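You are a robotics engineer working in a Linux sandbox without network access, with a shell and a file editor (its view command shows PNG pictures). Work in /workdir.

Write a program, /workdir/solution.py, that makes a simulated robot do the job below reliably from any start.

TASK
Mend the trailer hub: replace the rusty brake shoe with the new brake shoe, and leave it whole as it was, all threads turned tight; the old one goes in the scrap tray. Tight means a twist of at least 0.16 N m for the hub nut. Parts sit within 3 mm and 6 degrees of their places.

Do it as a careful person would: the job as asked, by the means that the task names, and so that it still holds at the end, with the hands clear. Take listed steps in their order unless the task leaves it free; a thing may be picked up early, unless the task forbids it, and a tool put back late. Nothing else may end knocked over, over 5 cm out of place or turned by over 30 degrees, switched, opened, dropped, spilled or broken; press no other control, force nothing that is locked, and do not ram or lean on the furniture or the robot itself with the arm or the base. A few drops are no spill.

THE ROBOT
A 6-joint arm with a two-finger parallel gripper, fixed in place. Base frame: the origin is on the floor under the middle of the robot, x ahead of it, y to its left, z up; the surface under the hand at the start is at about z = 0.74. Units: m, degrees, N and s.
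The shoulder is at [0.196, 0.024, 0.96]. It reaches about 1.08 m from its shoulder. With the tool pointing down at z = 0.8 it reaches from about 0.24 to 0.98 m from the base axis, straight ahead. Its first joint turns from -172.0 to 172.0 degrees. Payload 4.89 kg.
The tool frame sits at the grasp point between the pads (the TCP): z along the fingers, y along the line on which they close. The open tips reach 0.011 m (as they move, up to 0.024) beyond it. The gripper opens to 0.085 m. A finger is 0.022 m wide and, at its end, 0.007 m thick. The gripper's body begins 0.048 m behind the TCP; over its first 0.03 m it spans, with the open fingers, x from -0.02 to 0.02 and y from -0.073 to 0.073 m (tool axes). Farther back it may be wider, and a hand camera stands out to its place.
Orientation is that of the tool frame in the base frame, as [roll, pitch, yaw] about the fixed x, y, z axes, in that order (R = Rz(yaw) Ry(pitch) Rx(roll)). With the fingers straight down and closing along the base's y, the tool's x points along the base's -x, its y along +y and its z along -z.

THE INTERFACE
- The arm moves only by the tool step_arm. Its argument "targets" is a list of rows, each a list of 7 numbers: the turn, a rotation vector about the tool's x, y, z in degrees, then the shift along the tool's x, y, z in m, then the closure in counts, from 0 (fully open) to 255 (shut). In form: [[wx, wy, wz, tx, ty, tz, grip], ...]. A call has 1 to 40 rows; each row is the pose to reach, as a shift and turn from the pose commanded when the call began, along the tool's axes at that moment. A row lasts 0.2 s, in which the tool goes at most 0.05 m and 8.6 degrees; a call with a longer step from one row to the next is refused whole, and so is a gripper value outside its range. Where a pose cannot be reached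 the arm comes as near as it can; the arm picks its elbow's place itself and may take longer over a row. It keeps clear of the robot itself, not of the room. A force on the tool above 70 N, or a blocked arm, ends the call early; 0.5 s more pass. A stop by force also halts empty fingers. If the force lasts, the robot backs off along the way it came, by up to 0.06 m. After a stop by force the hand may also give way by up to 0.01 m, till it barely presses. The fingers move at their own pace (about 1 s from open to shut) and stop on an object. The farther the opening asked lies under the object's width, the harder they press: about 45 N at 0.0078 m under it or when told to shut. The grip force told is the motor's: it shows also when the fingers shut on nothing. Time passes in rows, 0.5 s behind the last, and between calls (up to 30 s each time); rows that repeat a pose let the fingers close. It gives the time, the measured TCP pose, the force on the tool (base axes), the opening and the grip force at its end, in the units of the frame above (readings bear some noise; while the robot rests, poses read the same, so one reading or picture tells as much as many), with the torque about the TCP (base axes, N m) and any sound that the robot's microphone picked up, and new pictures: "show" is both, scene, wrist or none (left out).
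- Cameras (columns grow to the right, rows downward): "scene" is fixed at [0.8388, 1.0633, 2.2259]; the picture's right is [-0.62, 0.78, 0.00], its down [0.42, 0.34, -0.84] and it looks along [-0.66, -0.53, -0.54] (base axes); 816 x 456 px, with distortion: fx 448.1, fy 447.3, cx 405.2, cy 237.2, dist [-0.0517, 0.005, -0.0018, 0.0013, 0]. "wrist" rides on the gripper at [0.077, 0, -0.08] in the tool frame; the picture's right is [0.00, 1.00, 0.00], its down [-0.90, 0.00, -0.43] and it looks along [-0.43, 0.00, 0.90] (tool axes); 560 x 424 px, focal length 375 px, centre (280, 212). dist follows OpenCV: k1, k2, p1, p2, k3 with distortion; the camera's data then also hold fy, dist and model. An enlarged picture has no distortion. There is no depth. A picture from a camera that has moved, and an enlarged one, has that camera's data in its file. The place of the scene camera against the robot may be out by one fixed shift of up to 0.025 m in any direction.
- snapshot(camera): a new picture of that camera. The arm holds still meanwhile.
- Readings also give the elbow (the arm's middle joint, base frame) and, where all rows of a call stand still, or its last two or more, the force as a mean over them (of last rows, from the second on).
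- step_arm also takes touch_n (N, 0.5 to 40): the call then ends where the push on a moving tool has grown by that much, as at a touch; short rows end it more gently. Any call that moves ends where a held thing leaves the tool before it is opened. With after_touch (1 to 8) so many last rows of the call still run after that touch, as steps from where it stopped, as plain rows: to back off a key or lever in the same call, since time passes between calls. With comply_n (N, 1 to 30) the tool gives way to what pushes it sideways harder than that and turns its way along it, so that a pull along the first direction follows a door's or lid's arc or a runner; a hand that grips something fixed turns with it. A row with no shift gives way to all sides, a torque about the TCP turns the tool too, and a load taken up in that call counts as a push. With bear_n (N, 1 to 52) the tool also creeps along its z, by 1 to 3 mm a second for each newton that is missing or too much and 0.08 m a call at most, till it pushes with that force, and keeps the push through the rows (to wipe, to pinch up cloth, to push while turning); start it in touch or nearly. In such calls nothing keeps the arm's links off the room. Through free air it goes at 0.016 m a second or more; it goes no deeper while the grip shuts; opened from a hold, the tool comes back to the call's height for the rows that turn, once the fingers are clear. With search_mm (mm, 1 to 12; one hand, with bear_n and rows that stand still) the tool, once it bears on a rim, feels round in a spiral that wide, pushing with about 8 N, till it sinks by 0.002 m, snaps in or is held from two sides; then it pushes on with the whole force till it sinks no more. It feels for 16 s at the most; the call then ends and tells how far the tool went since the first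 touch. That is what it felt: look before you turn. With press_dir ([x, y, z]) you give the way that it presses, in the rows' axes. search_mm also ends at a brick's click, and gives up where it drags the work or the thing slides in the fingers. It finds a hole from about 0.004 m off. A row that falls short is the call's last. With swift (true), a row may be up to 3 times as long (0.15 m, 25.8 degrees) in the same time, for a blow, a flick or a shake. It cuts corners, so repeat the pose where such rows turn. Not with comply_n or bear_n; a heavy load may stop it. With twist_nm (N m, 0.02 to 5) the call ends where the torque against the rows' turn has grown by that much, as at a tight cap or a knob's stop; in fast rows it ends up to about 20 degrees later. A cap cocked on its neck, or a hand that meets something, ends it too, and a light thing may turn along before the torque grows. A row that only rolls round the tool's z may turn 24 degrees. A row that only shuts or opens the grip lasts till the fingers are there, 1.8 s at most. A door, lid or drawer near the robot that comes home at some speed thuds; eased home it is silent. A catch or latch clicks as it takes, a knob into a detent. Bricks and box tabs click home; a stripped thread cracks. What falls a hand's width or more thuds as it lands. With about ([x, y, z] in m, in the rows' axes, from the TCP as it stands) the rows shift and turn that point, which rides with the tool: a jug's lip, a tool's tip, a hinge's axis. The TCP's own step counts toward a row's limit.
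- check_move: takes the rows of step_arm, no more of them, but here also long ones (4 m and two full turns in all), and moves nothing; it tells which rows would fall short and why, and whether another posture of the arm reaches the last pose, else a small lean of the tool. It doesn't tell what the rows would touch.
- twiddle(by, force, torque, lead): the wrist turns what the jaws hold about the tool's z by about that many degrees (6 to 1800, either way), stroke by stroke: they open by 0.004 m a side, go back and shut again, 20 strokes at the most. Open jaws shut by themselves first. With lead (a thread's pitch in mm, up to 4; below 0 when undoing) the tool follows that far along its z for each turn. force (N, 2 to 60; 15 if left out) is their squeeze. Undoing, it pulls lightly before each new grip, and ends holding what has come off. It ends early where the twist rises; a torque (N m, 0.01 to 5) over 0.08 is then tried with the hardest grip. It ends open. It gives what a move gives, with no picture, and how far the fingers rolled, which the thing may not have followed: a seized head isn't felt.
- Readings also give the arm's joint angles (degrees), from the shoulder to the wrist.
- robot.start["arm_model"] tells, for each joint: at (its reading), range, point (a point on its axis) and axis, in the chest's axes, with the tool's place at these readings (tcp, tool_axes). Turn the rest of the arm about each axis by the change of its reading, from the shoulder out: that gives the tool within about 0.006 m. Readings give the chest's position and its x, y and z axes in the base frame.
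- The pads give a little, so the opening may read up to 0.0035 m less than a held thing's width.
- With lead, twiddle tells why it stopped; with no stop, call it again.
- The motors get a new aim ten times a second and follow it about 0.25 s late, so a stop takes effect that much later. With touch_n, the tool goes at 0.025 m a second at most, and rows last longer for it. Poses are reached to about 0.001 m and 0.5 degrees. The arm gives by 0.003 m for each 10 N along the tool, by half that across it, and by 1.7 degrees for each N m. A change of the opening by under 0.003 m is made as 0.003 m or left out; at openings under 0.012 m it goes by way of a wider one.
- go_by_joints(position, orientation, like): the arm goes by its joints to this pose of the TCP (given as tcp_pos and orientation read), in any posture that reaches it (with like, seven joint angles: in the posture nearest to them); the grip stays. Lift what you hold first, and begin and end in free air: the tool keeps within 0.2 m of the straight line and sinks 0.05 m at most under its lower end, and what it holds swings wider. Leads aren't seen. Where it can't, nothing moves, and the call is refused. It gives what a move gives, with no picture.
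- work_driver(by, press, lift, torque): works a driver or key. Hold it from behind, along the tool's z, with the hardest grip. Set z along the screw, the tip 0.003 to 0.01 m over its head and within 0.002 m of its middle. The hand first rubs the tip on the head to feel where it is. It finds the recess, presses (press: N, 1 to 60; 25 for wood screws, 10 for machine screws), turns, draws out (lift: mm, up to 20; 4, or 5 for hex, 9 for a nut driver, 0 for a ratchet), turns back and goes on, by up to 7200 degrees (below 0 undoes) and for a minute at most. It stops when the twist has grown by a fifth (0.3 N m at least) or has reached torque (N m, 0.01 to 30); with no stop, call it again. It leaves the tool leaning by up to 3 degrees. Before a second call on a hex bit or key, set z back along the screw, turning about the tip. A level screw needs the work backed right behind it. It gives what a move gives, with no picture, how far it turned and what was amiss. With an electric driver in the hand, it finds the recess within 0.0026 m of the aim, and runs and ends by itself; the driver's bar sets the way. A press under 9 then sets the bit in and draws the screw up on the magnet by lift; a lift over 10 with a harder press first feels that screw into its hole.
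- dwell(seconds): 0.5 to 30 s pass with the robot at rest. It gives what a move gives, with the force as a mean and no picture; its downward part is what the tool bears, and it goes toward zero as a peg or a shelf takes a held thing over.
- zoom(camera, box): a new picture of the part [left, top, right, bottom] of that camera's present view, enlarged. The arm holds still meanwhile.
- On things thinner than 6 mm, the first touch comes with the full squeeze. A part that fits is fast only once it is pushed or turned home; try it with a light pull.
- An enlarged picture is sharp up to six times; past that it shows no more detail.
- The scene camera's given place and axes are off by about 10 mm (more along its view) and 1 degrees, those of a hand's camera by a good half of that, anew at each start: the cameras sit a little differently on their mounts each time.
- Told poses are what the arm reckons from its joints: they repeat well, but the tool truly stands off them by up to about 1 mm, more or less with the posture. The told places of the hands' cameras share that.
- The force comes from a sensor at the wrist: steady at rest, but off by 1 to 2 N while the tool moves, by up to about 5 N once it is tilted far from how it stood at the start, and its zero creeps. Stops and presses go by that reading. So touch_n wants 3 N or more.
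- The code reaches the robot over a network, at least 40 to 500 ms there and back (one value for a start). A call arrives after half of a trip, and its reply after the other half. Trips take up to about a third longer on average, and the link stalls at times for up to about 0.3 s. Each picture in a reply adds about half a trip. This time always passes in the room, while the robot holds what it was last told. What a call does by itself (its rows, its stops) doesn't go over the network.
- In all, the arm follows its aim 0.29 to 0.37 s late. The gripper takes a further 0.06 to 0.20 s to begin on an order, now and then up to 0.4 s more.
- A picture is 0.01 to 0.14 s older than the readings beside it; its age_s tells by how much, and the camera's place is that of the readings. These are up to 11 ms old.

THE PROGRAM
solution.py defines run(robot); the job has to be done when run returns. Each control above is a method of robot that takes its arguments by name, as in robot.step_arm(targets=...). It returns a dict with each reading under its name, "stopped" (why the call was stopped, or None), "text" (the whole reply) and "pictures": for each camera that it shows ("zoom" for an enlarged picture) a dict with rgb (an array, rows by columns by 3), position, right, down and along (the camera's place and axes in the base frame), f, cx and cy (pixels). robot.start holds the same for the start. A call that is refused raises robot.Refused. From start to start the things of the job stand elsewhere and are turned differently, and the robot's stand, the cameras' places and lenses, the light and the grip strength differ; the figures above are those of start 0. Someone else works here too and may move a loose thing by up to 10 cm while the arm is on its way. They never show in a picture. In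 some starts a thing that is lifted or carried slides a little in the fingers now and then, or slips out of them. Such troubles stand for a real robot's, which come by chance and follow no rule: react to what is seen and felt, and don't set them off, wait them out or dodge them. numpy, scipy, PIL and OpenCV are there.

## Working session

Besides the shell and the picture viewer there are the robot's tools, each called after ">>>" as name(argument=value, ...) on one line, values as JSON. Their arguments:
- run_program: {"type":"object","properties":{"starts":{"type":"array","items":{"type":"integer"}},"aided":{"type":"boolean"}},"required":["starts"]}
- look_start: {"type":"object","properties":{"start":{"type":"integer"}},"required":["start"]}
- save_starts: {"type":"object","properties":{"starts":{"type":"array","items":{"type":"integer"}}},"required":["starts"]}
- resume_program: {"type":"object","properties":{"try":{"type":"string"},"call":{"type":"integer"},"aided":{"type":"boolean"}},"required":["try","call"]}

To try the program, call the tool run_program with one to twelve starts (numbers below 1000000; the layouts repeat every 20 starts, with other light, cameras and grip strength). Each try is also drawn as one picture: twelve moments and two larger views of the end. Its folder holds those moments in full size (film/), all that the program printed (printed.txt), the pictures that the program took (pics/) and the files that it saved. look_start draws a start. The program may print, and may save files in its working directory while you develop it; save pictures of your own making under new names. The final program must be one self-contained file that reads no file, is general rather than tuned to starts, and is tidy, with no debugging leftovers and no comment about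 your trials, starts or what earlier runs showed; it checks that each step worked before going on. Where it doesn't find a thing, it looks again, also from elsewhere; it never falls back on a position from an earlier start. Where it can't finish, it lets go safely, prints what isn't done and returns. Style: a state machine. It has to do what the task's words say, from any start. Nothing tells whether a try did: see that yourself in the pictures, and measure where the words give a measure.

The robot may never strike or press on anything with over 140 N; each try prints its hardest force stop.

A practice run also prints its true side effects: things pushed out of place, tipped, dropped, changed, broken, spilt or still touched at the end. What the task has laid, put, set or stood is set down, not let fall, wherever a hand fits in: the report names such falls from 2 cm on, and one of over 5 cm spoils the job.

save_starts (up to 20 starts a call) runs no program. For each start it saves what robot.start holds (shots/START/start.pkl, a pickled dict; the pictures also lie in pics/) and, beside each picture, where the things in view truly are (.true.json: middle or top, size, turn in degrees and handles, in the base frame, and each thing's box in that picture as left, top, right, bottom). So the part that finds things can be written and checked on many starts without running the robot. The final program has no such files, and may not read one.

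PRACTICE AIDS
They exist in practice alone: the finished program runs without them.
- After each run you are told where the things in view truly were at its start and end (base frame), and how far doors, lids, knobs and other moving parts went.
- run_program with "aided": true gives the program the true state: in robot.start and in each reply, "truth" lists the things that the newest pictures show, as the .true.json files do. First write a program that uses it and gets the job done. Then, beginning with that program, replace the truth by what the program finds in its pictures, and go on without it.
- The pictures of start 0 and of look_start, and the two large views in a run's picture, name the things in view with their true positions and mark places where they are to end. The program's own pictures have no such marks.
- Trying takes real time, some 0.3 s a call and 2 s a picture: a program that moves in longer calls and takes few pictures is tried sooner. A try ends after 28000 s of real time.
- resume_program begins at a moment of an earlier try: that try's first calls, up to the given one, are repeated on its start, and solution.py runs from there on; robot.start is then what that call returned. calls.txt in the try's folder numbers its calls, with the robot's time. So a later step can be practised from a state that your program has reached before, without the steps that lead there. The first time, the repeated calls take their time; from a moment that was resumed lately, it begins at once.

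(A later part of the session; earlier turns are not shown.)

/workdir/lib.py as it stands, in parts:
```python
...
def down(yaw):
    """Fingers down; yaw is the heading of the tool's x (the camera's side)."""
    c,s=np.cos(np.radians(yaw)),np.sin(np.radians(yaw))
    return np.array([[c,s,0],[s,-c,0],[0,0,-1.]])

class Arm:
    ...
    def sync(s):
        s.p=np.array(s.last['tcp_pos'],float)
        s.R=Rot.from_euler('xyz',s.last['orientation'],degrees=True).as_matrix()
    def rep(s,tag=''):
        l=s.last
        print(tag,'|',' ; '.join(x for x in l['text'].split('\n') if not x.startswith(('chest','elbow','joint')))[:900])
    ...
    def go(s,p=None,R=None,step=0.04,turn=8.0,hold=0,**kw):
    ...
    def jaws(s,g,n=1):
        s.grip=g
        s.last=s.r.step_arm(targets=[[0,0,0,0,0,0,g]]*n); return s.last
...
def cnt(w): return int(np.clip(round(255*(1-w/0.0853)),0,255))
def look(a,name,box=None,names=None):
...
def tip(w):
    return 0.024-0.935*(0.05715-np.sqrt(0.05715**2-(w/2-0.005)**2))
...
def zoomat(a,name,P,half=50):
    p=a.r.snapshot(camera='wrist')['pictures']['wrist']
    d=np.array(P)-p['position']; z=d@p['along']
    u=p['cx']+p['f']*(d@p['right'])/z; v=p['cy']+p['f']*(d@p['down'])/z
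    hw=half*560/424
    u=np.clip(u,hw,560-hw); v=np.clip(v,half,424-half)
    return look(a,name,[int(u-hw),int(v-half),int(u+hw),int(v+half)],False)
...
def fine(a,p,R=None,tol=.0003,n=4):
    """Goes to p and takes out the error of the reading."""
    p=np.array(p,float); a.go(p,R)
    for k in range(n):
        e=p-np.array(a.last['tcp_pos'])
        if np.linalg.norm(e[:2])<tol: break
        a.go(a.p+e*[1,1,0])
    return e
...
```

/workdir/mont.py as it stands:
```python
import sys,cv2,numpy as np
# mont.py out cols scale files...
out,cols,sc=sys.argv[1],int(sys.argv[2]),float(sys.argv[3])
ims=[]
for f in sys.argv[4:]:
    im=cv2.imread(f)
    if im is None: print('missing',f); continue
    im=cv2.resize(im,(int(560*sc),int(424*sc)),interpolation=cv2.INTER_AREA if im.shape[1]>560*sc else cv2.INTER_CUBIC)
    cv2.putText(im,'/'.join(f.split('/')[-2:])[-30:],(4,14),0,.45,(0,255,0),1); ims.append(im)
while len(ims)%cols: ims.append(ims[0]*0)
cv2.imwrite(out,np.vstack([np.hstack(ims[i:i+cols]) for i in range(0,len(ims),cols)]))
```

```bash
cd /workdir && cat > e1.py <<'EOF'
def tr(a,name,tag=''):
    t=a.r.snapshot(camera='wrist')['truth']
    o=[o for o in t if name==o['name']]
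    if not o: print(tag,name,'not seen'); return
    o=min(o,key=lambda o:np.linalg.norm(np.array(o['centre'])-a.p))
    print(tag,name,o['centre'],o['yaw'],o['tilt'],o['foot_top_z']); return o
def brief(a,tag):
    l=a.last; print(tag,l['tcp_pos'],'F',l['force'],'w',l['grip_width'],'|',(l['stopped'] or '')[:60],[x for x in l['text'].split('\n') if x.startswith(('heard','it ','the '))])
Arm.rep=lambda s,tag='':brief(s,tag)
def run(robot):
    a=Arm(robot); a.grip=255
    H=np.array([.27,-.67,0]); pin=H+[-.06,0,0]
    a.jaws(cnt(.016)); a.go(a.p+[0,0,.1]); tr(a,'brake shoe','released')
    # steady spring
    a.go([.298+.003,-.526,.92],down(180)); a.jaws(cnt(.024))
    fine(a,[.298+.003,-.526,.80]); a.go([*a.p[:2],.7495+tip(.013)],step=.01,touch_n=3); a.jaws(cnt(.010)); a.rep('grip')
    a.go([*a.p[:2],.92]); a.go(pin+[.003,0,.92]); fine(a,pin+[.003,0,.85]); look(a,'k0',names=False)
    a.go([*a.p[:2],.815],step=.01,touch_n=3); a.jaws(cnt(.021)); a.go([*a.p[:2],.92]); tr(a,'steady spring')
    # steady cap
    a.go([.251+.003,-.525,.92]); a.jaws(cnt(.03))
    fine(a,[.251+.003,-.525,.80]); a.go([*a.p[:2],.7475+tip(.016)],step=.01,touch_n=3); a.jaws(255); a.rep('grip')
    a.go([*a.p[:2],.92]); a.go(pin+[.003,0,.92]); fine(a,pin+[.003,0,.85]); look(a,'k1',names=False)
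    a.go([*a.p[:2],.825],step=.01,touch_n=3); tr(a,'steady cap','touch')
    for k in range(14):
        a.go(a.p-[0,0,.0015],hold=2); a.rep('press')
        if a.last['force'][2]>40: break
    tr(a,'steady cap','pressed'); look(a,'k2',names=False)
    a.jaws(cnt(.026)); a.go([*a.p[:2],.92]); tr(a,'steady cap');tr(a,'steady spring');tr(a,'brake shoe')
    look(a,'k3',names=False)
EOF
cat lib.py e1.py > solution.py
```

```text
(no output)
```

>>> resume_program(try="runs/017_start0", call=256, aided=true)

```text
start 0: the program ran to its end; ended at 517 s after 56 calls; force stops 0; side effects: none; picture: runs/020_start0/film.png
truly, at the start (base frame, m): brake shoe middle [0.447, -0.616, 0.761], turned 171.0 degrees; brake drum middle [0.27, -0.67, 0.815], turned -180.0 degrees; dust cap middle [0.27, -0.67, 0.87], turned -180.0 degrees; shoe scrap top [0.605, -0.595, 0.749], turned 180.0 degrees; stub axle stand middle [0.27, -0.67, 0.816], turned 180.0 degrees; brake pan middle [0.27, -0.65, 0.746], turned 180.0 degrees
truly, at the end (base frame, m): brake shoe middle [0.318, -0.67, 0.791], turned 0.0 degrees; return spring middle [0.385, -0.505, 0.752], turned 180.0 degrees; brake shoe middle [0.222, -0.67, 0.791], turned 180.0 degrees; steady spring middle [0.21, -0.67, 0.799], turned 180.0 degrees; return spring middle [0.47, -0.719, 0.752], turned 0.0 degrees; large bearing middle [0.27, -0.67, 0.79], turned -180.0 degrees; spacer tube middle [0.27, -0.67, 0.823], turned -180.0 degrees; brake drum middle [0.05, -0.721, 0.783], turned 180.0 degrees; small bearing middle [0.563, -0.764, 0.752], turned 179.0 degrees; thrust washer middle [0.451, -0.759, 0.748], turned -180.0 degrees; steady cap middle [0.21, -0.67, 0.812], turned 180.0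 degrees; hub nut middle [0.2, -0.527, 0.753], turned 180.0 degrees; dust cap middle [0.1, -0.54, 0.769], turned -180.0 degrees; rusty brake shoe middle [0.603, -0.595, 0.765], turned 179.0 degrees; shoe scrap top [0.605, -0.595, 0.749], turned -180.0 degrees; stub axle stand middle [0.27, -0.67, 0.816], turned -180.0 degrees
released brake shoe [0.222, -0.67, 0.791] 180.0 0 [0.775, 0.808]
grip [0.301, -0.5254, 0.7738] F [-0.1, -0.3, -0.1] w 0.0124 |  []
STOP [0.2128, -0.6693, 0.8209] F [0.6, 1.0, -0.4] w 0.0124 | stopped in row 4: the force on the tool changed by as much a []
 steady spring [0.21, -0.67, 0.799] 180.0 0 [0.793, 0.806]
grip [0.2536, -0.5253, 0.7726] F [0.2, 0.0, -1.2] w 0.0159 |  []
STOP [0.2129, -0.6701, 0.8354] F [1.0, 1.0, 0.0] w 0.0159 | stopped in row 3: the force on the tool changed by as much a []
touch steady cap [0.21, -0.67, 0.813] 180.0 0 [0.808, 0.818]
press [0.2129, -0.6701, 0.8353] F [1.1, 1.7, 3.5] w 0.0159 |  []
press [0.213, -0.6702, 0.8353] F [1.0, 2.3, 5.7] w 0.0159 |  []
press [0.2131, -0.6702, 0.8353] F [0.6, 3.2, 7.8] w 0.0159 |  []
press [0.2131, -0.6702, 0.8352] F [0.7, 4.3, 12.1] w 0.0159 |  []
press [0.2131, -0.6702, 0.8352] F [0.6, 4.8, 14.2] w 0.0159 |  []
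press [0.2131, -0.6702, 0.8351] F [0.7, 5.9, 18.3] w 0.0159 |  []
press [0.2131, -0.6702, 0.8351] F [0.7, 6.7, 20.7] w 0.0159 |  []
press [0.2131, -0.6701, 0.8339] F [0.3, 7.7, 23.4] w 0.0159 |  ['heard: snap']
press [0.2131, -0.6701, 0.8338] F [0.2, 7.4, 24.7] w 0.0159 |  []
press [0.2132, -0.6699, 0.8323] F [0.4, 7.1, 25.8] w 0.0159 |  []
press [0.2132, -0.6698, 0.8311] F [0.4, 6.9, 25.8] w 0.0159 |  []
press [0.213, -0.6699, 0.8294] F [0.0, 6.8, 25.7] w 0.0159 |  []
press [0.2131, -0.67, 0.8275] F [0.6, 7.1, 25.7] w 0.0159 |  []
press [0.213, -0.67, 0.826] F [0.0, 7.2, 26.0] w 0.0159 |  []
pressed steady cap [0.21, -0.67, 0.812] 180.0 0 [0.807, 0.817]
 steady cap [0.21, -0.67, 0.812] 180.0 0 [0.807, 0.817]
 steady spring [0.21, -0.67, 0.799] 180.0 0 [0.793, 0.806]
 brake shoe [0.222, -0.67, 0.791] 180.0 0 [0.775, 0.808]
```

```bash
cd /workdir && head -12 e1.py | sed -n 1,9p > e0.py && cat e0.py && cat > e1.py <<'EOF'
def press(a,fmax,n=20,d=.002):
    for k in range(n):
        a.go(a.p-[0,0,d],hold=2); a.rep('press')
        if a.last['force'][2]>fmax: break
def run(robot):
    a=Arm(robot); a.grip=cnt(.026)
    H=np.array([.27,-.67,0])
    a.go([*a.p[:2],.96]); a.go([.05,-.721,.96],down(90)); a.jaws(0)
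    fine(a,[.05,-.721,.87]); a.go([*a.p[:2],.8138],step=.01,touch_n=3); a.jaws(255); a.rep('grip')
    a.go([*a.p[:2],.975],step=.02); a.go(H+[0,0,.975],step=.02); look(a,'l0',names=False); fine(a,H+[0,0,.965]); a.rep('over'); tr(a,'brake drum')
    a.go([*a.p[:2],.835],step=.01,touch_n=6); tr(a,'brake drum','down'); press(a,10,4)
    a.jaws(0); a.go([*a.p[:2],.96]); tr(a,'brake drum','released')
    # bearing
    a.go([.563,-.764,.92]); a.jaws(cnt(.062)); fine(a,[.563,-.764,.81]); a.go([*a.p[:2],.752+tip(.047)],step=.01,touch_n=3); a.jaws(255); a.rep('grip')
    a.go([*a.p[:2],.93]); a.go(H+[0,0,.93],step=.03); fine(a,H+[0,0,.925]); look(a,'l1',names=False)
    a.go([*a.p[:2],.865],step=.01,touch_n=3); tr(a,'small bearing','touch'); press(a,24,12); tr(a,'small bearing','pressed')
    a.jaws(cnt(.062)); a.go([*a.p[:2],.93]); tr(a,'small bearing','released')
    # washer
    a.go([.451,-.759,.93]); a.jaws(cnt(.052)); fine(a,[.451,-.759,.80]); a.go([*a.p[:2],.746+tip(.038)],step=.01,touch_n=3); a.jaws(255); a.rep('grip')
    a.go([*a.p[:2],.93]); a.go(H+[0,0,.93],step=.03); fine(a,H+[0,0,.925]); look(a,'l2',names=False)
    a.go([*a.p[:2],.875],step=.01,touch_n=3); tr(a,'thrust washer','touch')
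    a.jaws(cnt(.052)); a.go([*a.p[:2],.93]); tr(a,'thrust washer','released')
    # nut
    a.go([.2,-.527,.93]); a.jaws(cnt(.046)); fine(a,[.2,-.527,.80]); a.go([*a.p[:2],.772],step=.01,touch_n=3); a.jaws(255); a.rep('grip')
    a.go([*a.p[:2],.93]); a.go(H+[0,0,.93],step=.03); fine(a,H+[0,0,.925]); look(a,'l3',names=False)
    a.go([*a.p[:2],.89],step=.01,touch_n=3); tr(a,'hub nut','touch')
EOF
cat lib.py e0.py e1.py > solution.py; tail -1 runs/020_start0/calls.txt
```

```text
def tr(a,name,tag=''):
    t=a.r.snapshot(camera='wrist')['truth']
    o=[o for o in t if name==o['name']]
    if not o: print(tag,name,'not seen'); return
    o=min(o,key=lambda o:np.linalg.norm(np.array(o['centre'])-a.p))
    print(tag,name,o['centre'],o['yaw'],o['tilt'],o['foot_top_z']); return o
def brief(a,tag):
    l=a.last; print(tag,l['tcp_pos'],'F',l['force'],'w',l['grip_width'],'|',(l['stopped'] or '')[:60],[x for x in l['text'].split('\n') if x.startswith(('heard','it ','the '))])
Arm.rep=lambda s,tag='':brief(s,tag)
312 516.6 s snapshot
```

>>> resume_program(try="runs/020_start0", call=312, aided=true)

```text
start 0: the program crashed; ended at 562 s after 29 calls; force stops 0; side effects: none; picture: runs/021_start0/film.png
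truly, at the start (base frame, m): brake shoe middle [0.447, -0.616, 0.761], turned 171.0 degrees; brake drum middle [0.27, -0.67, 0.815], turned -180.0 degrees; dust cap middle [0.27, -0.67, 0.87], turned -180.0 degrees; shoe scrap top [0.605, -0.595, 0.749], turned 180.0 degrees; stub axle stand middle [0.27, -0.67, 0.816], turned 180.0 degrees; brake pan middle [0.27, -0.65, 0.746], turned 180.0 degrees
truly, at the end (base frame, m): return spring middle [0.385, -0.505, 0.752], turned 180.0 degrees; return spring middle [0.47, -0.719, 0.752], turned 0.0 degrees; brake drum middle [0.27, -0.671, 0.815], turned 180.0 degrees; small bearing middle [0.563, -0.764, 0.752], turned 179.0 degrees; thrust washer middle [0.451, -0.759, 0.748], turned -180.0 degrees; dust cap middle [0.1, -0.54, 0.769], turned -180.0 degrees; rusty brake shoe middle [0.603, -0.595, 0.765], turned 179.0 degrees; shoe scrap top [0.605, -0.595, 0.749], turned -180.0 degrees; scrap tray middle [0.605, -0.595, 0.76], turned -180.0 degrees; brake leaflet middle [0.336, -0.993, 0.873], turned -177.0 degrees; stub axle stand middle [0.27, -0.67, 0.816], turned -180.0 degrees; brake pan middle [0.27, -0.65, 0.746], turned -180.0 degrees
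grip [0.0501, -0.7207, 0.813] F [0.8, 0.3, -0.8] w 0.0659 |  []
over [0.2701, -0.6696, 0.9646] F [0.1, -0.1, -13.0] w 0.0659 |  []
 brake drum [0.27, -0.67, 0.935] 180.0 0 [0.896, 0.974]
STOP [0.27, -0.6701, 0.8449] F [0.4, 1.0, -11.7] w 0.0659 | stopped in row 14: the force on the tool changed by as much  []
down brake drum [0.27, -0.671, 0.815] 180.0 0 [0.777, 0.854]
press [0.27, -0.6702, 0.8449] F [0.2, 2.0, -7.0] w 0.0659 |  []
press [0.27, -0.6702, 0.8449] F [0.3, 1.9, -1.2] w 0.0659 |  []
press [0.27, -0.6702, 0.8449] F [0.3, 2.7, 3.2] w 0.0659 |  []
press [0.27, -0.6702, 0.8449] F [0.2, 3.7, 7.6] w 0.0659 |  []
released brake drum [0.27, -0.671, 0.815] 180.0 0 [0.777, 0.854]
SHORT [0.5485, -0.7578, 0.9216] F [0.2, -0.9, -0.5] w 0.0853 |  []
Traceback (most recent call last):
  File "solution.py", line 127, in run
    a.go([.563,-.764,.92]); a.jaws(cnt(.062)); fine(a,[.563,-.764,.81]); a.go([*a.p[:2],.752+tip(.047)],step=.01,touch_n=3); a.jaws(255); a.rep('grip')
    ~~~~^^^^^^^^^^^^^^^^^^
  File "solution.py", line 34, in go
    s.rep('SHORT'); raise RuntimeError('short')
                    ^^^^^^^^^^^^^^^^^^^^^^^^^^^
RuntimeError: short
```

```bash
cd /workdir && cat > e1.py <<'EOF'
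def press(a,fmax,n=20,d=.002):
    for k in range(n):
        a.go(a.p-[0,0,d],hold=2); a.rep('press')
        if a.last['force'][2]>fmax: break
def run(robot):
    a=Arm(robot); a.grip=0
    H=np.array([.27,-.67,0])
    # bearing
    a.go([.5,-.73,.85]); a.jaws(cnt(.062)); fine(a,[.563,-.764,.80]); a.go([*a.p[:2],.752+tip(.047)],step=.01,touch_n=3); a.jaws(255); a.rep('grip')
    a.go([.5,-.73,.85]);a.go([.45,-.7,.93]); a.go(H+[0,0,.93],step=.03); fine(a,H+[0,0,.925]); look(a,'l1',names=False)
    a.go([*a.p[:2],.865],step=.01,touch_n=3); tr(a,'small bearing','touch'); press(a,24,12); tr(a,'small bearing','pressed')
    a.jaws(cnt(.062)); a.go([*a.p[:2],.93]); tr(a,'small bearing','released')
    # washer
    a.go([.451,-.759,.93]); a.jaws(cnt(.052)); fine(a,[.451,-.759,.80]); a.go([*a.p[:2],.746+tip(.038)],step=.01,touch_n=3); a.jaws(255); a.rep('grip')
    a.go([*a.p[:2],.93]); a.go(H+[0,0,.93],step=.03); fine(a,H+[0,0,.925]); look(a,'l2',names=False)
    a.go([*a.p[:2],.875],step=.01,touch_n=3); tr(a,'thrust washer','touch')
    a.jaws(cnt(.052)); a.go([*a.p[:2],.93]); tr(a,'thrust washer','released')
    # nut
    a.go([.2,-.527,.93]); a.jaws(cnt(.046)); fine(a,[.2,-.527,.80]); a.go([*a.p[:2],.772],step=.01,touch_n=3); a.jaws(255); a.rep('grip')
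    a.go([*a.p[:2],.93]); a.go(H+[0,0,.93],step=.03); fine(a,H+[0,0,.925]); look(a,'l3',names=False)
    a.go([*a.p[:2],.89],step=.01,touch_n=3); tr(a,'hub nut','touch')
EOF
cat lib.py e0.py e1.py > solution.py; tail -1 runs/021_start0/calls.txt
```

```text
341 562.0 s step_arm
```

>>> resume_program(try="runs/021_start0", call=341, aided=true)

```text
start 0: the program ran to its end; ended at 649 s after 71 calls; force stops 0; side effects: hub nut is still touched; picture: runs/022_start0/film.png
truly, at the start (base frame, m): brake shoe middle [0.447, -0.616, 0.761], turned 171.0 degrees; brake drum middle [0.27, -0.67, 0.815], turned -180.0 degrees; dust cap middle [0.27, -0.67, 0.87], turned -180.0 degrees; shoe scrap top [0.605, -0.595, 0.749], turned 180.0 degrees; stub axle stand middle [0.27, -0.67, 0.816], turned 180.0 degrees; brake pan middle [0.27, -0.65, 0.746], turned 180.0 degrees
truly, at the end (base frame, m): return spring middle [0.386, -0.505, 0.752], turned 180.0 degrees; return spring middle [0.47, -0.719, 0.752], turned 0.0 degrees; brake drum middle [0.27, -0.67, 0.815], turned -180.0 degrees; small bearing middle [0.27, -0.67, 0.857], turned 179.0 degrees; thrust washer middle [0.27, -0.67, 0.868], turned -179.0 degrees; hub nut middle [0.27, -0.67, 0.883], turned 180.0 degrees; dust cap middle [0.1, -0.54, 0.769], turned -180.0 degrees; rusty brake shoe middle [0.603, -0.595, 0.765], turned 179.0 degrees; shoe scrap top [0.605, -0.595, 0.749], turned -180.0 degrees; stub axle stand middle [0.27, -0.67, 0.816], turned -180.0 degrees; brake pan middle [0.27, -0.65, 0.746], turned -180.0 degrees; brake leaflet middle [0.336, -0.993, 0.873], turned -177.0 degrees; scrap tray middle [0.605, -0.595, 0.76], turned -180.0 degrees
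grip [0.5625, -0.7637, 0.7742] F [0.1, 0.4, -0.2] w 0.0467 |  []
STOP [0.2706, -0.6701, 0.8884] F [0.2, 0.5, -1.8] w 0.0467 | stopped in row 6: the force on the tool changed by as much a []
touch small bearing [0.271, -0.67, 0.867] 179.0 1 [0.859, 0.875]
press [0.2703, -0.6701, 0.8864] F [0.6, 0.1, -1.5] w 0.0467 |  []
press [0.2703, -0.6701, 0.8848] F [0.0, -0.4, -1.8] w 0.0467 |  []
press [0.2704, -0.67, 0.8825] F [1.1, 0.4, -1.5] w 0.0467 |  []
press [0.2702, -0.67, 0.8808] F [-0.2, 0.9, 1.2] w 0.0467 |  []
press [0.2702, -0.67, 0.8808] F [0.2, 1.2, 3.4] w 0.0467 |  []
press [0.2702, -0.67, 0.8808] F [-0.3, 2.4, 7.7] w 0.0467 |  []
press [0.2701, -0.6703, 0.8803] F [-0.7, 2.5, 10.3] w 0.0467 |  []
press [0.27, -0.6704, 0.8799] F [-0.8, 3.0, 12.8] w 0.0467 |  []
press [0.2703, -0.67, 0.8782] F [-1.6, 1.4, 14.2] w 0.0467 |  []
press [0.2702, -0.67, 0.8779] F [-1.9, 2.1, 17.2] w 0.0467 |  []
press [0.2699, -0.6704, 0.876] F [-2.1, 2.2, 18.7] w 0.0467 |  []
press [0.2702, -0.6705, 0.8754] F [-2.1, 2.9, 21.9] w 0.0467 |  []
pressed small bearing [0.27, -0.67, 0.857] 179.0 5 [0.847, 0.867]
released small bearing [0.27, -0.67, 0.857] 179.0 5 [0.847, 0.867]
grip [0.4518, -0.7592, 0.7687] F [0.7, -0.2, 0.1] w 0.0381 |  []
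STOP [0.2699, -0.6702, 0.8888] F [1.1, 1.0, -0.9] w 0.0381 | stopped in row 6: the force on the tool changed by as much a []
touch thrust washer [0.27, -0.67, 0.868] -179.0 5 [0.864, 0.873]
released thrust washer [0.27, -0.67, 0.868] -179.0 5 [0.862, 0.873]
grip [0.2001, -0.5265, 0.7726] F [-0.1, 0.4, 0.2] w 0.03 |  []
STOP [0.2701, -0.6701, 0.9031] F [0.3, 0.4, 1.0] w 0.03 | stopped in row 4: the force on the tool changed by as much a []
touch hub nut [0.27, -0.67, 0.883] 180.0 0 [0.875, 0.891]
```

```bash
cd /workdir && sed -n '341,362p' runs/022_start0/calls.txt; python mont.py m.png 3 1 runs/021_start0/l0.png runs/022_start0/l[1-3].png runs/010_start0/a5z.png runs/010_start0/a7.png; cat > e1.py <<'EOF'
def press(a,fmax,n=20,d=.002):
    for k in range(n):
        a.go(a.p-[0,0,d],hold=2); a.rep('press')
        if a.last['force'][2]>fmax: break
def run(robot):
    a=Arm(robot); a.grip=255
    H=np.array([.27,-.67,0])
    fine(a,H+[0,0,.90]); a.go([*a.p[:2],.883],step=.005,hold=2); a.rep('in'); tr(a,'small bearing','in')
    a.jaws(cnt(.056)); a.go([*a.p[:2],.92]); tr(a,'small bearing','released'); tr(a,'brake drum')
    zoomat(a,'m0',H+[0,0,.86],100)
    a.jaws(cnt(.028)); fine(a,H+[0,0,.90]); a.go([*a.p[:2],.88],step=.01,touch_n=3); tr(a,'small bearing','touch')
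    press(a,45,12,.003); tr(a,'small bearing','pressed')
    a.go([*a.p[:2],.92]); tr(a,'small bearing','released'); tr(a,'brake drum'); zoomat(a,'m1',H+[0,0,.86],100)
EOF
cat lib.py e0.py e1.py > solution.py
```

```text
341 562.0 s step_arm
342 563.4 s step_arm
343 564.7 s step_arm
344 566.1 s step_arm
345 567.0 s step_arm
346 568.0 s step_arm
347 569.8 s step_arm
348 572.1 s step_arm
349 573.4 s step_arm
350 574.8 s step_arm
351 576.9 s step_arm
352 577.9 s step_arm
353 578.8 s step_arm
354 579.8 s step_arm
355 580.7 s step_arm
356 581.7 s step_arm
357 581.8 s snapshot
358 584.3 s step_arm
359 584.4 s snapshot
360 585.8 s step_arm
361 587.2 s step_arm
362 588.5 s step_arm
```

View /workdir/m.png

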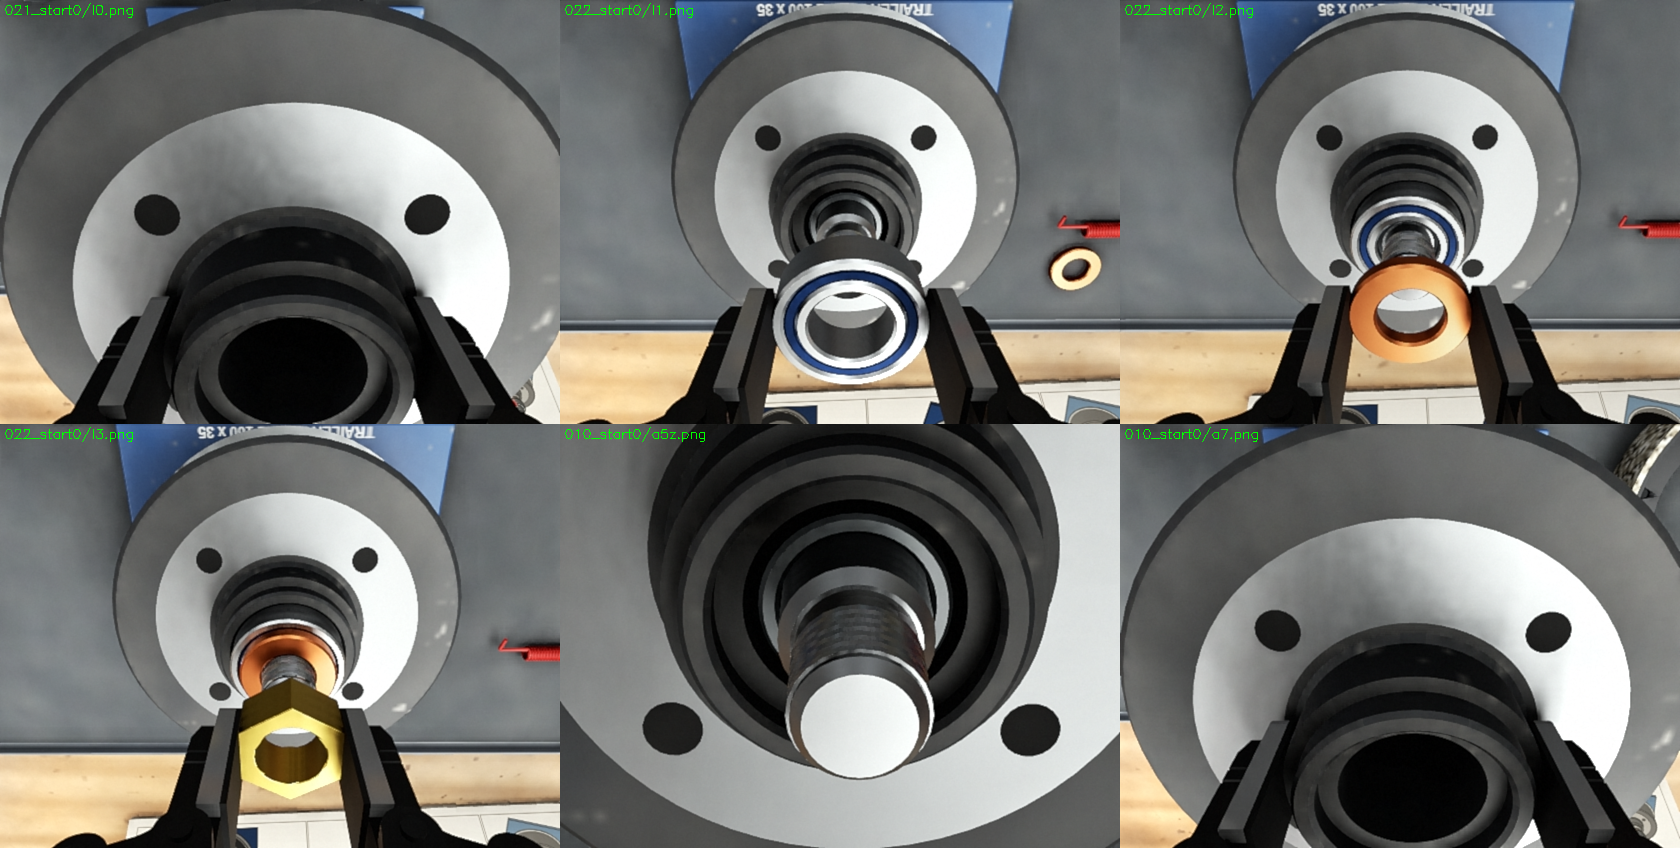

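>>> resume_program(try="runs/022_start0", call=356, aided=true)

```text
start 0: the program ran to its end; ended at 610 s after 32 calls; force stops 0; side effects: none; picture: runs/023_start0/film.png
truly, at the start (base frame, m): brake shoe middle [0.447, -0.616, 0.761], turned 171.0 degrees; brake drum middle [0.27, -0.67, 0.815], turned -180.0 degrees; dust cap middle [0.27, -0.67, 0.87], turned -180.0 degrees; shoe scrap top [0.605, -0.595, 0.749], turned 180.0 degrees; stub axle stand middle [0.27, -0.67, 0.816], turned 180.0 degrees; brake pan middle [0.27, -0.65, 0.746], turned 180.0 degrees
truly, at the end (base frame, m): return spring middle [0.386, -0.505, 0.752], turned 180.0 degrees; return spring middle [0.47, -0.72, 0.752], turned 0.0 degrees; brake drum middle [0.27, -0.671, 0.815], turned 180.0 degrees; small bearing middle [0.27, -0.671, 0.855], turned 179.0 degrees; thrust washer middle [0.451, -0.759, 0.748], turned -180.0 degrees; hub nut middle [0.2, -0.527, 0.753], turned 180.0 degrees; dust cap middle [0.1, -0.54, 0.769], turned -180.0 degrees; rusty brake shoe middle [0.603, -0.595, 0.765], turned 179.0 degrees; shoe scrap top [0.605, -0.595, 0.749], turned -180.0 degrees; stub axle stand middle [0.27, -0.67, 0.816], turned -180.0 degrees; brake pan middle [0.27, -0.65, 0.746], turned -180.0 degrees; brake leaflet middle [0.336, -0.993, 0.873], turned -177.0 degrees; scrap tray middle [0.605, -0.595, 0.76], turned -180.0 degrees
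in [0.2703, -0.6699, 0.8839] F [1.7, 0.5, -1.9] w 0.0467 |  []
in small bearing [0.27, -0.67, 0.862] 179.0 0 [0.855, 0.87]
released small bearing [0.27, -0.671, 0.859] 179.0 1 [0.851, 0.867]
 brake drum [0.27, -0.671, 0.815] 180.0 0 [0.777, 0.854]
STOP [0.2706, -0.6702, 0.8895] F [0.5, -0.4, -0.3] w 0.0281 | stopped in row 3: the force on the tool changed by as much a []
touch small bearing [0.27, -0.671, 0.858] 179.0 0 [0.851, 0.866]
press [0.2706, -0.6703, 0.8894] F [0.3, 0.6, 5.5] w 0.0281 |  []
press [0.2705, -0.6703, 0.8886] F [0.4, 2.0, 9.2] w 0.0281 |  []
press [0.2705, -0.6703, 0.8885] F [0.2, 3.3, 16.0] w 0.0284 |  []
press [0.2706, -0.6703, 0.8874] F [-0.2, 4.5, 19.0] w 0.0284 |  []
press [0.2706, -0.6703, 0.8863] F [-0.3, 5.7, 23.4] w 0.0289 |  []
press [0.2707, -0.6703, 0.8863] F [0.1, 6.7, 27.7] w 0.0289 |  []
press [0.2708, -0.6705, 0.8864] F [-0.6, 8.6, 34.1] w 0.0267 |  []
press [0.2708, -0.6705, 0.8864] F [-1.0, 10.8, 41.9] w 0.0267 |  []
press [0.2708, -0.6705, 0.8864] F [-1.2, 12.2, 48.2] w 0.0267 |  []
pressed small bearing [0.27, -0.671, 0.855] 179.0 0 [0.848, 0.863]
STOP [0.2704, -0.6697, 0.9191] F [0.6, 0.6, -0.6] w 0.0281 | stopped in row 2: the held thing left the tool; the commande []
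released small bearing [0.27, -0.671, 0.855] 179.0 0 [0.848, 0.863]
 brake drum [0.27, -0.671, 0.815] 180.0 0 [0.777, 0.854]
```

```bash
cd /workdir && cat > e1.py <<'EOF'
def press(a,fmax,n=20,d=.002):
    for k in range(n):
        a.go(a.p-[0,0,d],hold=2); a.rep('press')
        if a.last['force'][2]>fmax: break
def run(robot):
    a=Arm(robot); a.grip=cnt(.052)
    H=np.array([.27,-.67,0])
    a.go([*a.p[:2],.93])
    a.go([.451,-.759,.93]); a.jaws(cnt(.052)); fine(a,[.451,-.759,.80]); a.go([*a.p[:2],.746+tip(.038)],step=.01,touch_n=3); a.jaws(255); a.rep('grip')
    a.go([*a.p[:2],.93]); a.go(H+[0,0,.93],step=.03); fine(a,H+[0,0,.925])
    a.go([*a.p[:2],.875],step=.01,touch_n=3); tr(a,'thrust washer','touch')
    a.jaws(cnt(.052)); a.go([*a.p[:2],.93]); tr(a,'thrust washer','released')
    a.go([.2,-.527,.93]); a.jaws(cnt(.046)); fine(a,[.2,-.527,.80]); a.go([*a.p[:2],.772],step=.01,touch_n=3); a.jaws(255); a.rep('grip')
    a.go([*a.p[:2],.93]); a.go(H+[0,0,.93],step=.03); fine(a,H+[0,0,.925])
    a.go([*a.p[:2],.89],step=.01,touch_n=3); tr(a,'hub nut','touch')
    for k in range(5):
        a.last=robot.twiddle(by=480,force=20,torque=.35,lead=1.5); a.sync()
        print(' ; '.join(x for x in a.last['text'].split('\n') if not x.startswith(('chest','elbow'))))
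        tr(a,'hub nut','tw')
        if a.last['stopped']: break
EOF
cat lib.py e0.py e1.py > solution.py; tail -1 runs/023_start0/calls.txt
```

```text
388 610.1 s zoom
```

>>> resume_program(try="runs/023_start0", call=388, aided=true)

```text
start 0: the program ran to its end; ended at 651 s after 29 calls; force stops 0; side effects: none; picture: runs/024_start0/film.png
truly, at the start (base frame, m): brake shoe middle [0.447, -0.616, 0.761], turned 171.0 degrees; brake drum middle [0.27, -0.67, 0.815], turned -180.0 degrees; dust cap middle [0.27, -0.67, 0.87], turned -180.0 degrees; shoe scrap top [0.605, -0.595, 0.749], turned 180.0 degrees; stub axle stand middle [0.27, -0.67, 0.816], turned 180.0 degrees; brake pan middle [0.27, -0.65, 0.746], turned 180.0 degrees
truly, at the end (base frame, m): return spring middle [0.386, -0.505, 0.752], turned 180.0 degrees; return spring middle [0.47, -0.72, 0.752], turned 0.0 degrees; brake drum middle [0.27, -0.671, 0.815], turned 180.0 degrees; small bearing middle [0.27, -0.671, 0.855], turned 179.0 degrees; thrust washer middle [0.27, -0.67, 0.866], turned -179.0 degrees; hub nut middle [0.202, -0.53, 0.753], turned -177.0 degrees; dust cap middle [0.1, -0.54, 0.769], turned -180.0 degrees; rusty brake shoe middle [0.603, -0.595, 0.765], turned 179.0 degrees; shoe scrap top [0.605, -0.595, 0.749], turned -180.0 degrees; stub axle stand middle [0.27, -0.67, 0.816], turned -180.0 degrees; brake pan middle [0.27, -0.65, 0.746], turned -180.0 degrees; brake leaflet middle [0.336, -0.993, 0.873], turned -177.0 degrees; scrap tray middle [0.605, -0.595, 0.76], turned -180.0 degrees
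grip [0.4515, -0.7591, 0.7685] F [-0.4, 0.8, 0.0] w 0.0381 |  []
STOP [0.2701, -0.6702, 0.8864] F [0.3, 0.0, 1.0] w 0.0381 | stopped in row 6: the force on the tool changed by as much a []
touch thrust washer [0.27, -0.67, 0.866] -179.0 0 [0.863, 0.869]
released thrust washer [0.27, -0.67, 0.866] -179.0 0 [0.863, 0.869]
grip [0.1999, -0.5269, 0.7719] F [-0.1, -0.1, -0.6] w 0.03 |  []
STOP [0.1999, -0.5268, 0.9298] F [0.0, 0.1, -0.6] w 0.0 | stopped in row 4: the held thing left the tool; the commande []
STOP [0.2703, -0.6698, 0.9122] F [0.9, -0.4, 0.4] w 0.0 | stopped in row 3: the force on the tool changed by as much a []
touch hub nut [0.202, -0.53, 0.753] -177.0 0 [0.745, 0.761]
t: 651.2 ; tcp_pos: [0.2703, -0.6698, 0.9122] ; orientation: [179.6, 0.4, 90.0] ; force: [0.8, 0.3, -0.5] ; mean force: [0.6, 0.2, -0.39] ; wrist_torque: [-0.04, 0.1, 0.03] ; grip_width: 0.0 ; gripper_force: 36.0 ; joint angles: [-83.7, 32.9, 0.0, 81.8, 115.1, 89.7, 6.3] ; fingers rolled: 0.0 ; strokes: 0 ; stopped: the jaws are shut, and hold nothing
tw hub nut [0.202, -0.53, 0.753] -177.0 0 [0.745, 0.761]
```

```bash
cd /workdir && cat > e1.py <<'EOF'
def run(robot):
    a=Arm(robot); a.grip=cnt(.052)
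    H=np.array([.27,-.67,0])
    a.go([*a.p[:2],.93])
    a.go([.202,-.53,.93],down(93)); a.jaws(cnt(.046)); fine(a,[.202,-.53,.80]); a.go([*a.p[:2],.772],step=.01,touch_n=3); a.jaws(255); a.rep('grip')
    a.go([*a.p[:2],.93]); a.go(H+[0,0,.93],step=.03); fine(a,H+[0,0,.925])
    a.go([*a.p[:2],.89],step=.01,touch_n=3); tr(a,'hub nut','touch')
    for k in range(5):
        a.last=robot.twiddle(by=480,force=20,torque=.35,lead=1.5); a.sync()
        print(' ; '.join(x for x in a.last['text'].split('\n') if not x.startswith(('chest','elbow'))))
        tr(a,'hub nut','tw')
        if a.last['stopped']: break
EOF
cat lib.py e0.py e1.py > solution.py; tail -1 runs/024_start0/calls.txt
```

```text
417 651.3 s snapshot
```

>>> resume_program(try="runs/024_start0", call=417, aided=true)

```text
start 0: the program ran to its end; ended at 710 s after 21 calls; force stops 0; side effects: hub nut is still touched; picture: runs/025_start0/film.png
truly, at the start (base frame, m): brake shoe middle [0.447, -0.616, 0.761], turned 171.0 degrees; brake drum middle [0.27, -0.67, 0.815], turned -180.0 degrees; dust cap middle [0.27, -0.67, 0.87], turned -180.0 degrees; shoe scrap top [0.605, -0.595, 0.749], turned 180.0 degrees; stub axle stand middle [0.27, -0.67, 0.816], turned 180.0 degrees; brake pan middle [0.27, -0.65, 0.746], turned 180.0 degrees
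truly, at the end (base frame, m): return spring middle [0.386, -0.505, 0.752], turned 180.0 degrees; return spring middle [0.47, -0.72, 0.752], turned 0.0 degrees; brake drum middle [0.27, -0.671, 0.815], turned 180.0 degrees; small bearing middle [0.27, -0.671, 0.855], turned 179.0 degrees; thrust washer middle [0.27, -0.67, 0.866], turned -179.0 degrees; hub nut middle [0.27, -0.67, 0.881], turned 60.0 degrees; dust cap middle [0.1, -0.54, 0.769], turned -180.0 degrees; rusty brake shoe middle [0.603, -0.595, 0.765], turned 179.0 degrees; shoe scrap top [0.605, -0.595, 0.749], turned -180.0 degrees; stub axle stand middle [0.27, -0.67, 0.816], turned -180.0 degrees; brake pan middle [0.27, -0.65, 0.746], turned -180.0 degrees; brake leaflet middle [0.336, -0.993, 0.873], turned -177.0 degrees; scrap tray middle [0.605, -0.595, 0.76], turned -180.0 degrees
grip [0.2016, -0.5301, 0.7711] F [0.3, 0.5, -0.3] w 0.0 |  []
STOP [0.2697, -0.6709, 0.9134] F [0.3, -0.2, 1.2] w 0.0 | stopped in row 3: the force on the tool changed by as much a []
touch hub nut [0.27, -0.67, 0.881] 60.0 0 [0.873, 0.889]
t: 709.5 ; tcp_pos: [0.2697, -0.6708, 0.9134] ; orientation: [179.8, 0.2, 93.1] ; force: [0.3, 0.0, 0.9] ; mean force: [0.52, -0.07, 0.84] ; wrist_torque: [-0.01, 0.02, 0.03] ; grip_width: 0.0 ; gripper_force: 34.1 ; joint angles: [-83.7, 33.0, 0.0, 81.3, 114.6, 89.8, 3.2] ; fingers rolled: 0.0 ; strokes: 0 ; stopped: the jaws are shut, and hold nothing
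tw hub nut [0.27, -0.67, 0.881] 60.0 0 [0.873, 0.889]
```

```bash
cd /workdir && cat > e1.py <<'EOF'
def press(a,fmax,n=20,d=.002):
    for k in range(n):
        a.go(a.p-[0,0,d],hold=2); a.rep('press')
        if a.last['force'][2]>fmax: break
def run(robot):
    a=Arm(robot); a.grip=255
    H=np.array([.27,-.67,0])
    a.go([*a.p[:2],.94]); a.jaws(cnt(.046))
    o=tr(a,'hub nut')
    y=(o['yaw']-90-90+30)%60-30+90
    fine(a,H+[0,0,.93],down(y)); a.go([*a.p[:2],o['centre'][2]+.0185],step=.01,touch_n=3); a.jaws(255); a.rep('grip')
    for k in range(5):
        a.last=robot.twiddle(by=600,force=20,torque=.35,lead=1.5); a.sync()
        print(' ; '.join(x for x in a.last['text'].split('\n') if not x.startswith(('chest','elbow'))))
        tr(a,'hub nut','tw')
        if a.last['stopped']: break
EOF
cat lib.py e0.py e1.py > solution.py; tail -1 runs/025_start0/calls.txt
```

```text
438 709.6 s snapshot
```

>>> resume_program(try="runs/025_start0", call=438, aided=true)

```text
start 0: the program ran to its end; ended at 803 s after 14 calls; force stops 0; side effects: none; picture: runs/026_start0/film.png
truly, at the start (base frame, m): brake shoe middle [0.447, -0.616, 0.761], turned 171.0 degrees; brake drum middle [0.27, -0.67, 0.815], turned -180.0 degrees; dust cap middle [0.27, -0.67, 0.87], turned -180.0 degrees; shoe scrap top [0.605, -0.595, 0.749], turned 180.0 degrees; stub axle stand middle [0.27, -0.67, 0.816], turned 180.0 degrees; brake pan middle [0.27, -0.65, 0.746], turned 180.0 degrees
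truly, at the end (base frame, m): return spring middle [0.386, -0.505, 0.752], turned 180.0 degrees; return spring middle [0.47, -0.72, 0.752], turned 0.0 degrees; brake drum middle [0.27, -0.671, 0.815], turned 180.0 degrees; small bearing middle [0.27, -0.671, 0.855], turned 179.0 degrees; thrust washer middle [0.27, -0.67, 0.866], turned -179.0 degrees; hub nut middle [0.27, -0.67, 0.877], turned 179.0 degrees; dust cap middle [0.1, -0.54, 0.769], turned -180.0 degrees; rusty brake shoe middle [0.603, -0.595, 0.765], turned 179.0 degrees; shoe scrap top [0.605, -0.595, 0.749], turned -180.0 degrees; stub axle stand middle [0.27, -0.67, 0.816], turned -180.0 degrees; brake pan middle [0.27, -0.65, 0.746], turned -180.0 degrees; brake leaflet middle [0.336, -0.993, 0.873], turned -177.0 degrees; scrap tray middle [0.605, -0.595, 0.76], turned -180.0 degrees
 hub nut [0.27, -0.67, 0.881] 60.0 0 [0.873, 0.889]
grip [0.2699, -0.67, 0.8999] F [2.7, 0.0, -0.1] w 0.03 |  []
t: 764.0 ; tcp_pos: [0.2699, -0.6699, 0.8972] ; orientation: [179.6, 0.1, 29.8] ; force: [-0.2, 0.6, -1.0] ; mean force: [-0.04, 0.63, -1.08] ; wrist_torque: [-0.09, -0.04, 0.02] ; grip_width: 0.0451 ; gripper_force: 0.0 ; joint angles: [-83.6, 33.8, 0.0, 82.6, 116.8, 89.9, 66.6] ; fingers rolled: 600.0 ; strokes: 5
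tw hub nut [0.27, -0.67, 0.879] 180.0 0 [0.871, 0.887]
t: 802.5 ; tcp_pos: [0.2701, -0.6698, 0.8966] ; orientation: [179.9, 0.8, 87.8] ; force: [-0.6, 0.4, -0.4] ; mean force: [-0.58, 0.43, -0.54] ; wrist_torque: [-0.04, -0.09, 0.01] ; grip_width: 0.0451 ; gripper_force: 0.0 ; joint angles: [-83.6, 33.7, 0.0, 83.1, 117.5, 90.0, 8.7] ; fingers rolled: 358.0 ; strokes: 4 ; stopped: the twist at the wrist rose to the torque asked for
tw hub nut [0.27, -0.67, 0.877] 179.0 0 [0.869, 0.885]
```

```bash
cd /workdir && cat > e1.py <<'EOF'
def press(a,fmax,n=20,d=.002):
    for k in range(n):
        a.go(a.p-[0,0,d],hold=2); a.rep('press')
        if a.last['force'][2]>fmax: break
def run(robot):
    a=Arm(robot); a.grip=cnt(.045)
    H=np.array([.27,-.67,0])
    a.go([*a.p[:2],.96],down(90)); a.go([.1,-.54,.96]); a.jaws(cnt(.07))
    o=tr(a,'dust cap')
    fine(a,[.1,-.54,.83]); a.go([*a.p[:2],.788],step=.01,touch_n=3); a.jaws(255); a.rep('grip')
    a.go([*a.p[:2],.95]); a.go(H+[0,0,.95],step=.03); fine(a,H+[0,0,.945]); look(a,'n0',names=False)
    a.go([*a.p[:2],.88],step=.01,touch_n=3); tr(a,'dust cap','touch')
    a.jaws(cnt(.07)); a.go([*a.p[:2],.94]); tr(a,'dust cap','released')
    a.jaws(cnt(.02)); a.go([*a.p[:2],.9],step=.01,touch_n=3); press(a,50,12,.003)
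    a.go([*a.p[:2],.95]); tr(a,'dust cap','pressed'); look(a,'n1',names=False)
EOF
cat lib.py e0.py e1.py > solution.py; tail -1 runs/026_start0/calls.txt
```

```text
452 802.6 s snapshot
```

>>> resume_program(try="runs/026_start0", call=452, aided=true)

```text
start 0: the program ran to its end; ended at 848 s after 36 calls; force stops 0; side effects: none; picture: runs/027_start0/film.png
truly, at the start (base frame, m): brake shoe middle [0.447, -0.616, 0.761], turned 171.0 degrees; brake drum middle [0.27, -0.67, 0.815], turned -180.0 degrees; dust cap middle [0.27, -0.67, 0.87], turned -180.0 degrees; shoe scrap top [0.605, -0.595, 0.749], turned 180.0 degrees; stub axle stand middle [0.27, -0.67, 0.816], turned 180.0 degrees; brake pan middle [0.27, -0.65, 0.746], turned 180.0 degrees
truly, at the end (base frame, m): return spring middle [0.386, -0.505, 0.752], turned 180.0 degrees; return spring middle [0.47, -0.72, 0.752], turned 0.0 degrees; brake drum middle [0.27, -0.671, 0.815], turned -180.0 degrees; dust cap middle [0.27, -0.671, 0.87], turned -180.0 degrees; rusty brake shoe middle [0.603, -0.595, 0.765], turned 179.0 degrees; shoe scrap top [0.605, -0.595, 0.749], turned -180.0 degrees; stub axle stand middle [0.27, -0.67, 0.816], turned -180.0 degrees; brake pan middle [0.27, -0.65, 0.746], turned -180.0 degrees; brake leaflet middle [0.336, -0.993, 0.873], turned -177.0 degrees; scrap tray middle [0.605, -0.595, 0.76], turned -180.0 degrees
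 dust cap [0.1, -0.54, 0.769] -180.0 0 [0.745, 0.792]
grip [0.0997, -0.5395, 0.7882] F [0.4, 0.7, -0.2] w 0.05 |  []
STOP [0.2698, -0.6702, 0.8956] F [0.0, 0.0, -1.7] w 0.05 | stopped in row 7: the force on the tool changed by as much a []
touch dust cap [0.27, -0.67, 0.876] -180.0 0 [0.852, 0.9]
released dust cap [0.27, -0.671, 0.871] -180.0 0 [0.847, 0.894]
STOP [0.2697, -0.6704, 0.9185] F [0.1, 0.6, 0.9] w 0.0205 | stopped in row 4: the force on the tool changed by as much a []
press [0.2696, -0.6705, 0.9184] F [0.1, 1.5, 5.8] w 0.0205 |  []
press [0.2696, -0.6707, 0.9182] F [-0.1, 2.9, 11.7] w 0.0205 |  []
press [0.2698, -0.6706, 0.918] F [-1.4, 3.0, 17.5] w 0.0208 |  []
press [0.2698, -0.6709, 0.9179] F [-0.3, 5.1, 21.7] w 0.0208 |  []
press [0.2695, -0.6699, 0.9166] F [-0.3, 7.2, 27.3] w 0.0208 |  ['heard: snap']
press [0.2696, -0.6704, 0.9167] F [0.3, 6.0, 31.1] w 0.0184 |  []
press [0.2696, -0.6703, 0.9167] F [0.1, 4.9, 36.4] w 0.0184 |  []
press [0.2696, -0.6703, 0.9166] F [-0.2, 5.6, 42.4] w 0.0181 |  []
press [0.2696, -0.6704, 0.9166] F [-0.4, 6.7, 48.2] w 0.0181 |  []
press [0.2696, -0.6704, 0.9165] F [-0.5, 8.4, 53.9] w 0.0181 |  []
STOP [0.2702, -0.67, 0.9497] F [0.6, 0.7, -0.4] w 0.02 | stopped in row 2: the held thing left the tool; the commande []
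pressed dust cap [0.27, -0.671, 0.87] -180.0 0 [0.846, 0.893]
```

```bash
cd /workdir && ls shots/0/pics; python - <<'EOF'
import pickle,json,glob,numpy as np
s=pickle.load(open('shots/0/start.pkl','rb'))
print({k:(v if k not in('pictures','text') else '') for k,v in s.items()})
for n in range(20):
    T={}
    for f in glob.glob(f'shots/{n}/pics/*.true.json'):
        t=json.load(open(f)); t=t['things'] if isinstance(t,dict) else t
        for o in t: T[o['name']]=o
    s=pickle.load(open(f'shots/{n}/start.pkl','rb'))
    g=lambda k:np.array(T[k].get('centre',T[k].get('top'))) if k in T else np.full(3,np.nan)
    H=g('brake drum'); y=T['brake pan']['yaw']; u=np.radians(y+180); R=np.array([[np.cos(u),np.sin(u)],[-np.sin(u),np.cos(u)]])
    hd=np.degrees(np.arctan2(H[1],H[0]))
    sh=g('brake shoe'); tr=g('shoe scrap')
    print(n,H,'r %.2f hd %.0f'%(np.hypot(*H[:2]),hd),'pan',y,'out-hd %.0f'%((y+90-hd+180)%360-180),'shoe',(R@(sh-H)[:2]).round(3),'r %.2f'%np.hypot(*sh[:2]),'yaw',(T['brake shoe']['yaw']-y)%360 if 'brake shoe' in T else None,'tray r %.2f'%np.hypot(*tr[:2]),s['tcp_pos'])
EOF
```

```text
000_scene.json
000_scene.png
000_scene.true.json
000_wrist.json
000_wrist.png
000_wrist.true.json
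{'stopped': None, 'text': '', 't': 0.0, 'tcp_pos': [0.2915, -0.532, 1.1075], 'orientation': [180.0, 0.0, 180.0], 'force': [0.0, 0.0, 0.0], 'wrist_torque': [0.0, 0.0, 0.0], 'grip_width': 0.0853, 'gripper_force': 0.0, 'joint angles': [-79.8, 10.0, 0.0, 84.2, 94.2, 90.0, -79.8], 'elbow': [0.0799, -0.071, 1.379], 'chest position': [-0.0001, 0.0, 0.9599], 'chest axes': [[1.0, 0.0, 0.0], [0.0, 1.0, 0.0], [0.0, 0.0, 1.0]], 'pictures': '', 'arm_model': {'at': [-79.84, 9.99, 0.0, 84.24, 94.23, 90.01, -79.84], 'range': [[-170.0, 170.0], [-95.0, 112.0], [0.0, 0.0], [2.0, 164.0], [-66.0, 273.0], [-170.0, 170.0], [-175.0, 175.0]], 'point': [[0.06, 0.0, 0.0], [0.1958, 0.0243, 0.0], [0.1958, 0.0243, 0.0], [0.0799, -0.0713, 0.4186], [0.1488, -0.4561, 0.3896], [0.2739, -0.4337, 0.3896], [0.2915, -0.5322, 0.2896]], 'axis': [[0.0, 0.0, 1.0], [0.9843, 0.1764, 0.0], [0.0, 0.0, 0.0], [0.9843, 0.1764, 0.0], [-0.9843, -0.1764, 0.0], [-0.1764, 0.9843, 0.0002], [-0.0001, 0.0001, -1.0]], 'slides': [False, False, False, False, False, False, False], 'tcp': [0.2915, -0.5321, 0.1475], 'tool_axes': [[-1.0, 0.0, 0.0001], [0.0, 1.0, 0.0001], [-0.0001, 0.0001, -1.0]]}}
0 [ 0.27  -0.67   0.815] r 0.72 hd -68 pan 180.0 out-hd -22 shoe [0.177 0.054] r 0.76 yaw 351.0 tray r 0.85 [0.2915, -0.532, 1.1075]
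1 [ 0.665 -0.283  0.815] r 0.72 hd -23 pan -135.0 out-hd -22 shoe [0.184 0.098] r 0.73 yaw 34.0 tray r 0.85 [0.5198, -0.166, 1.1136]Traceback (most recent call last):
  File "<stdin>", line 11, in <module>
KeyError: 'brake pan'
```

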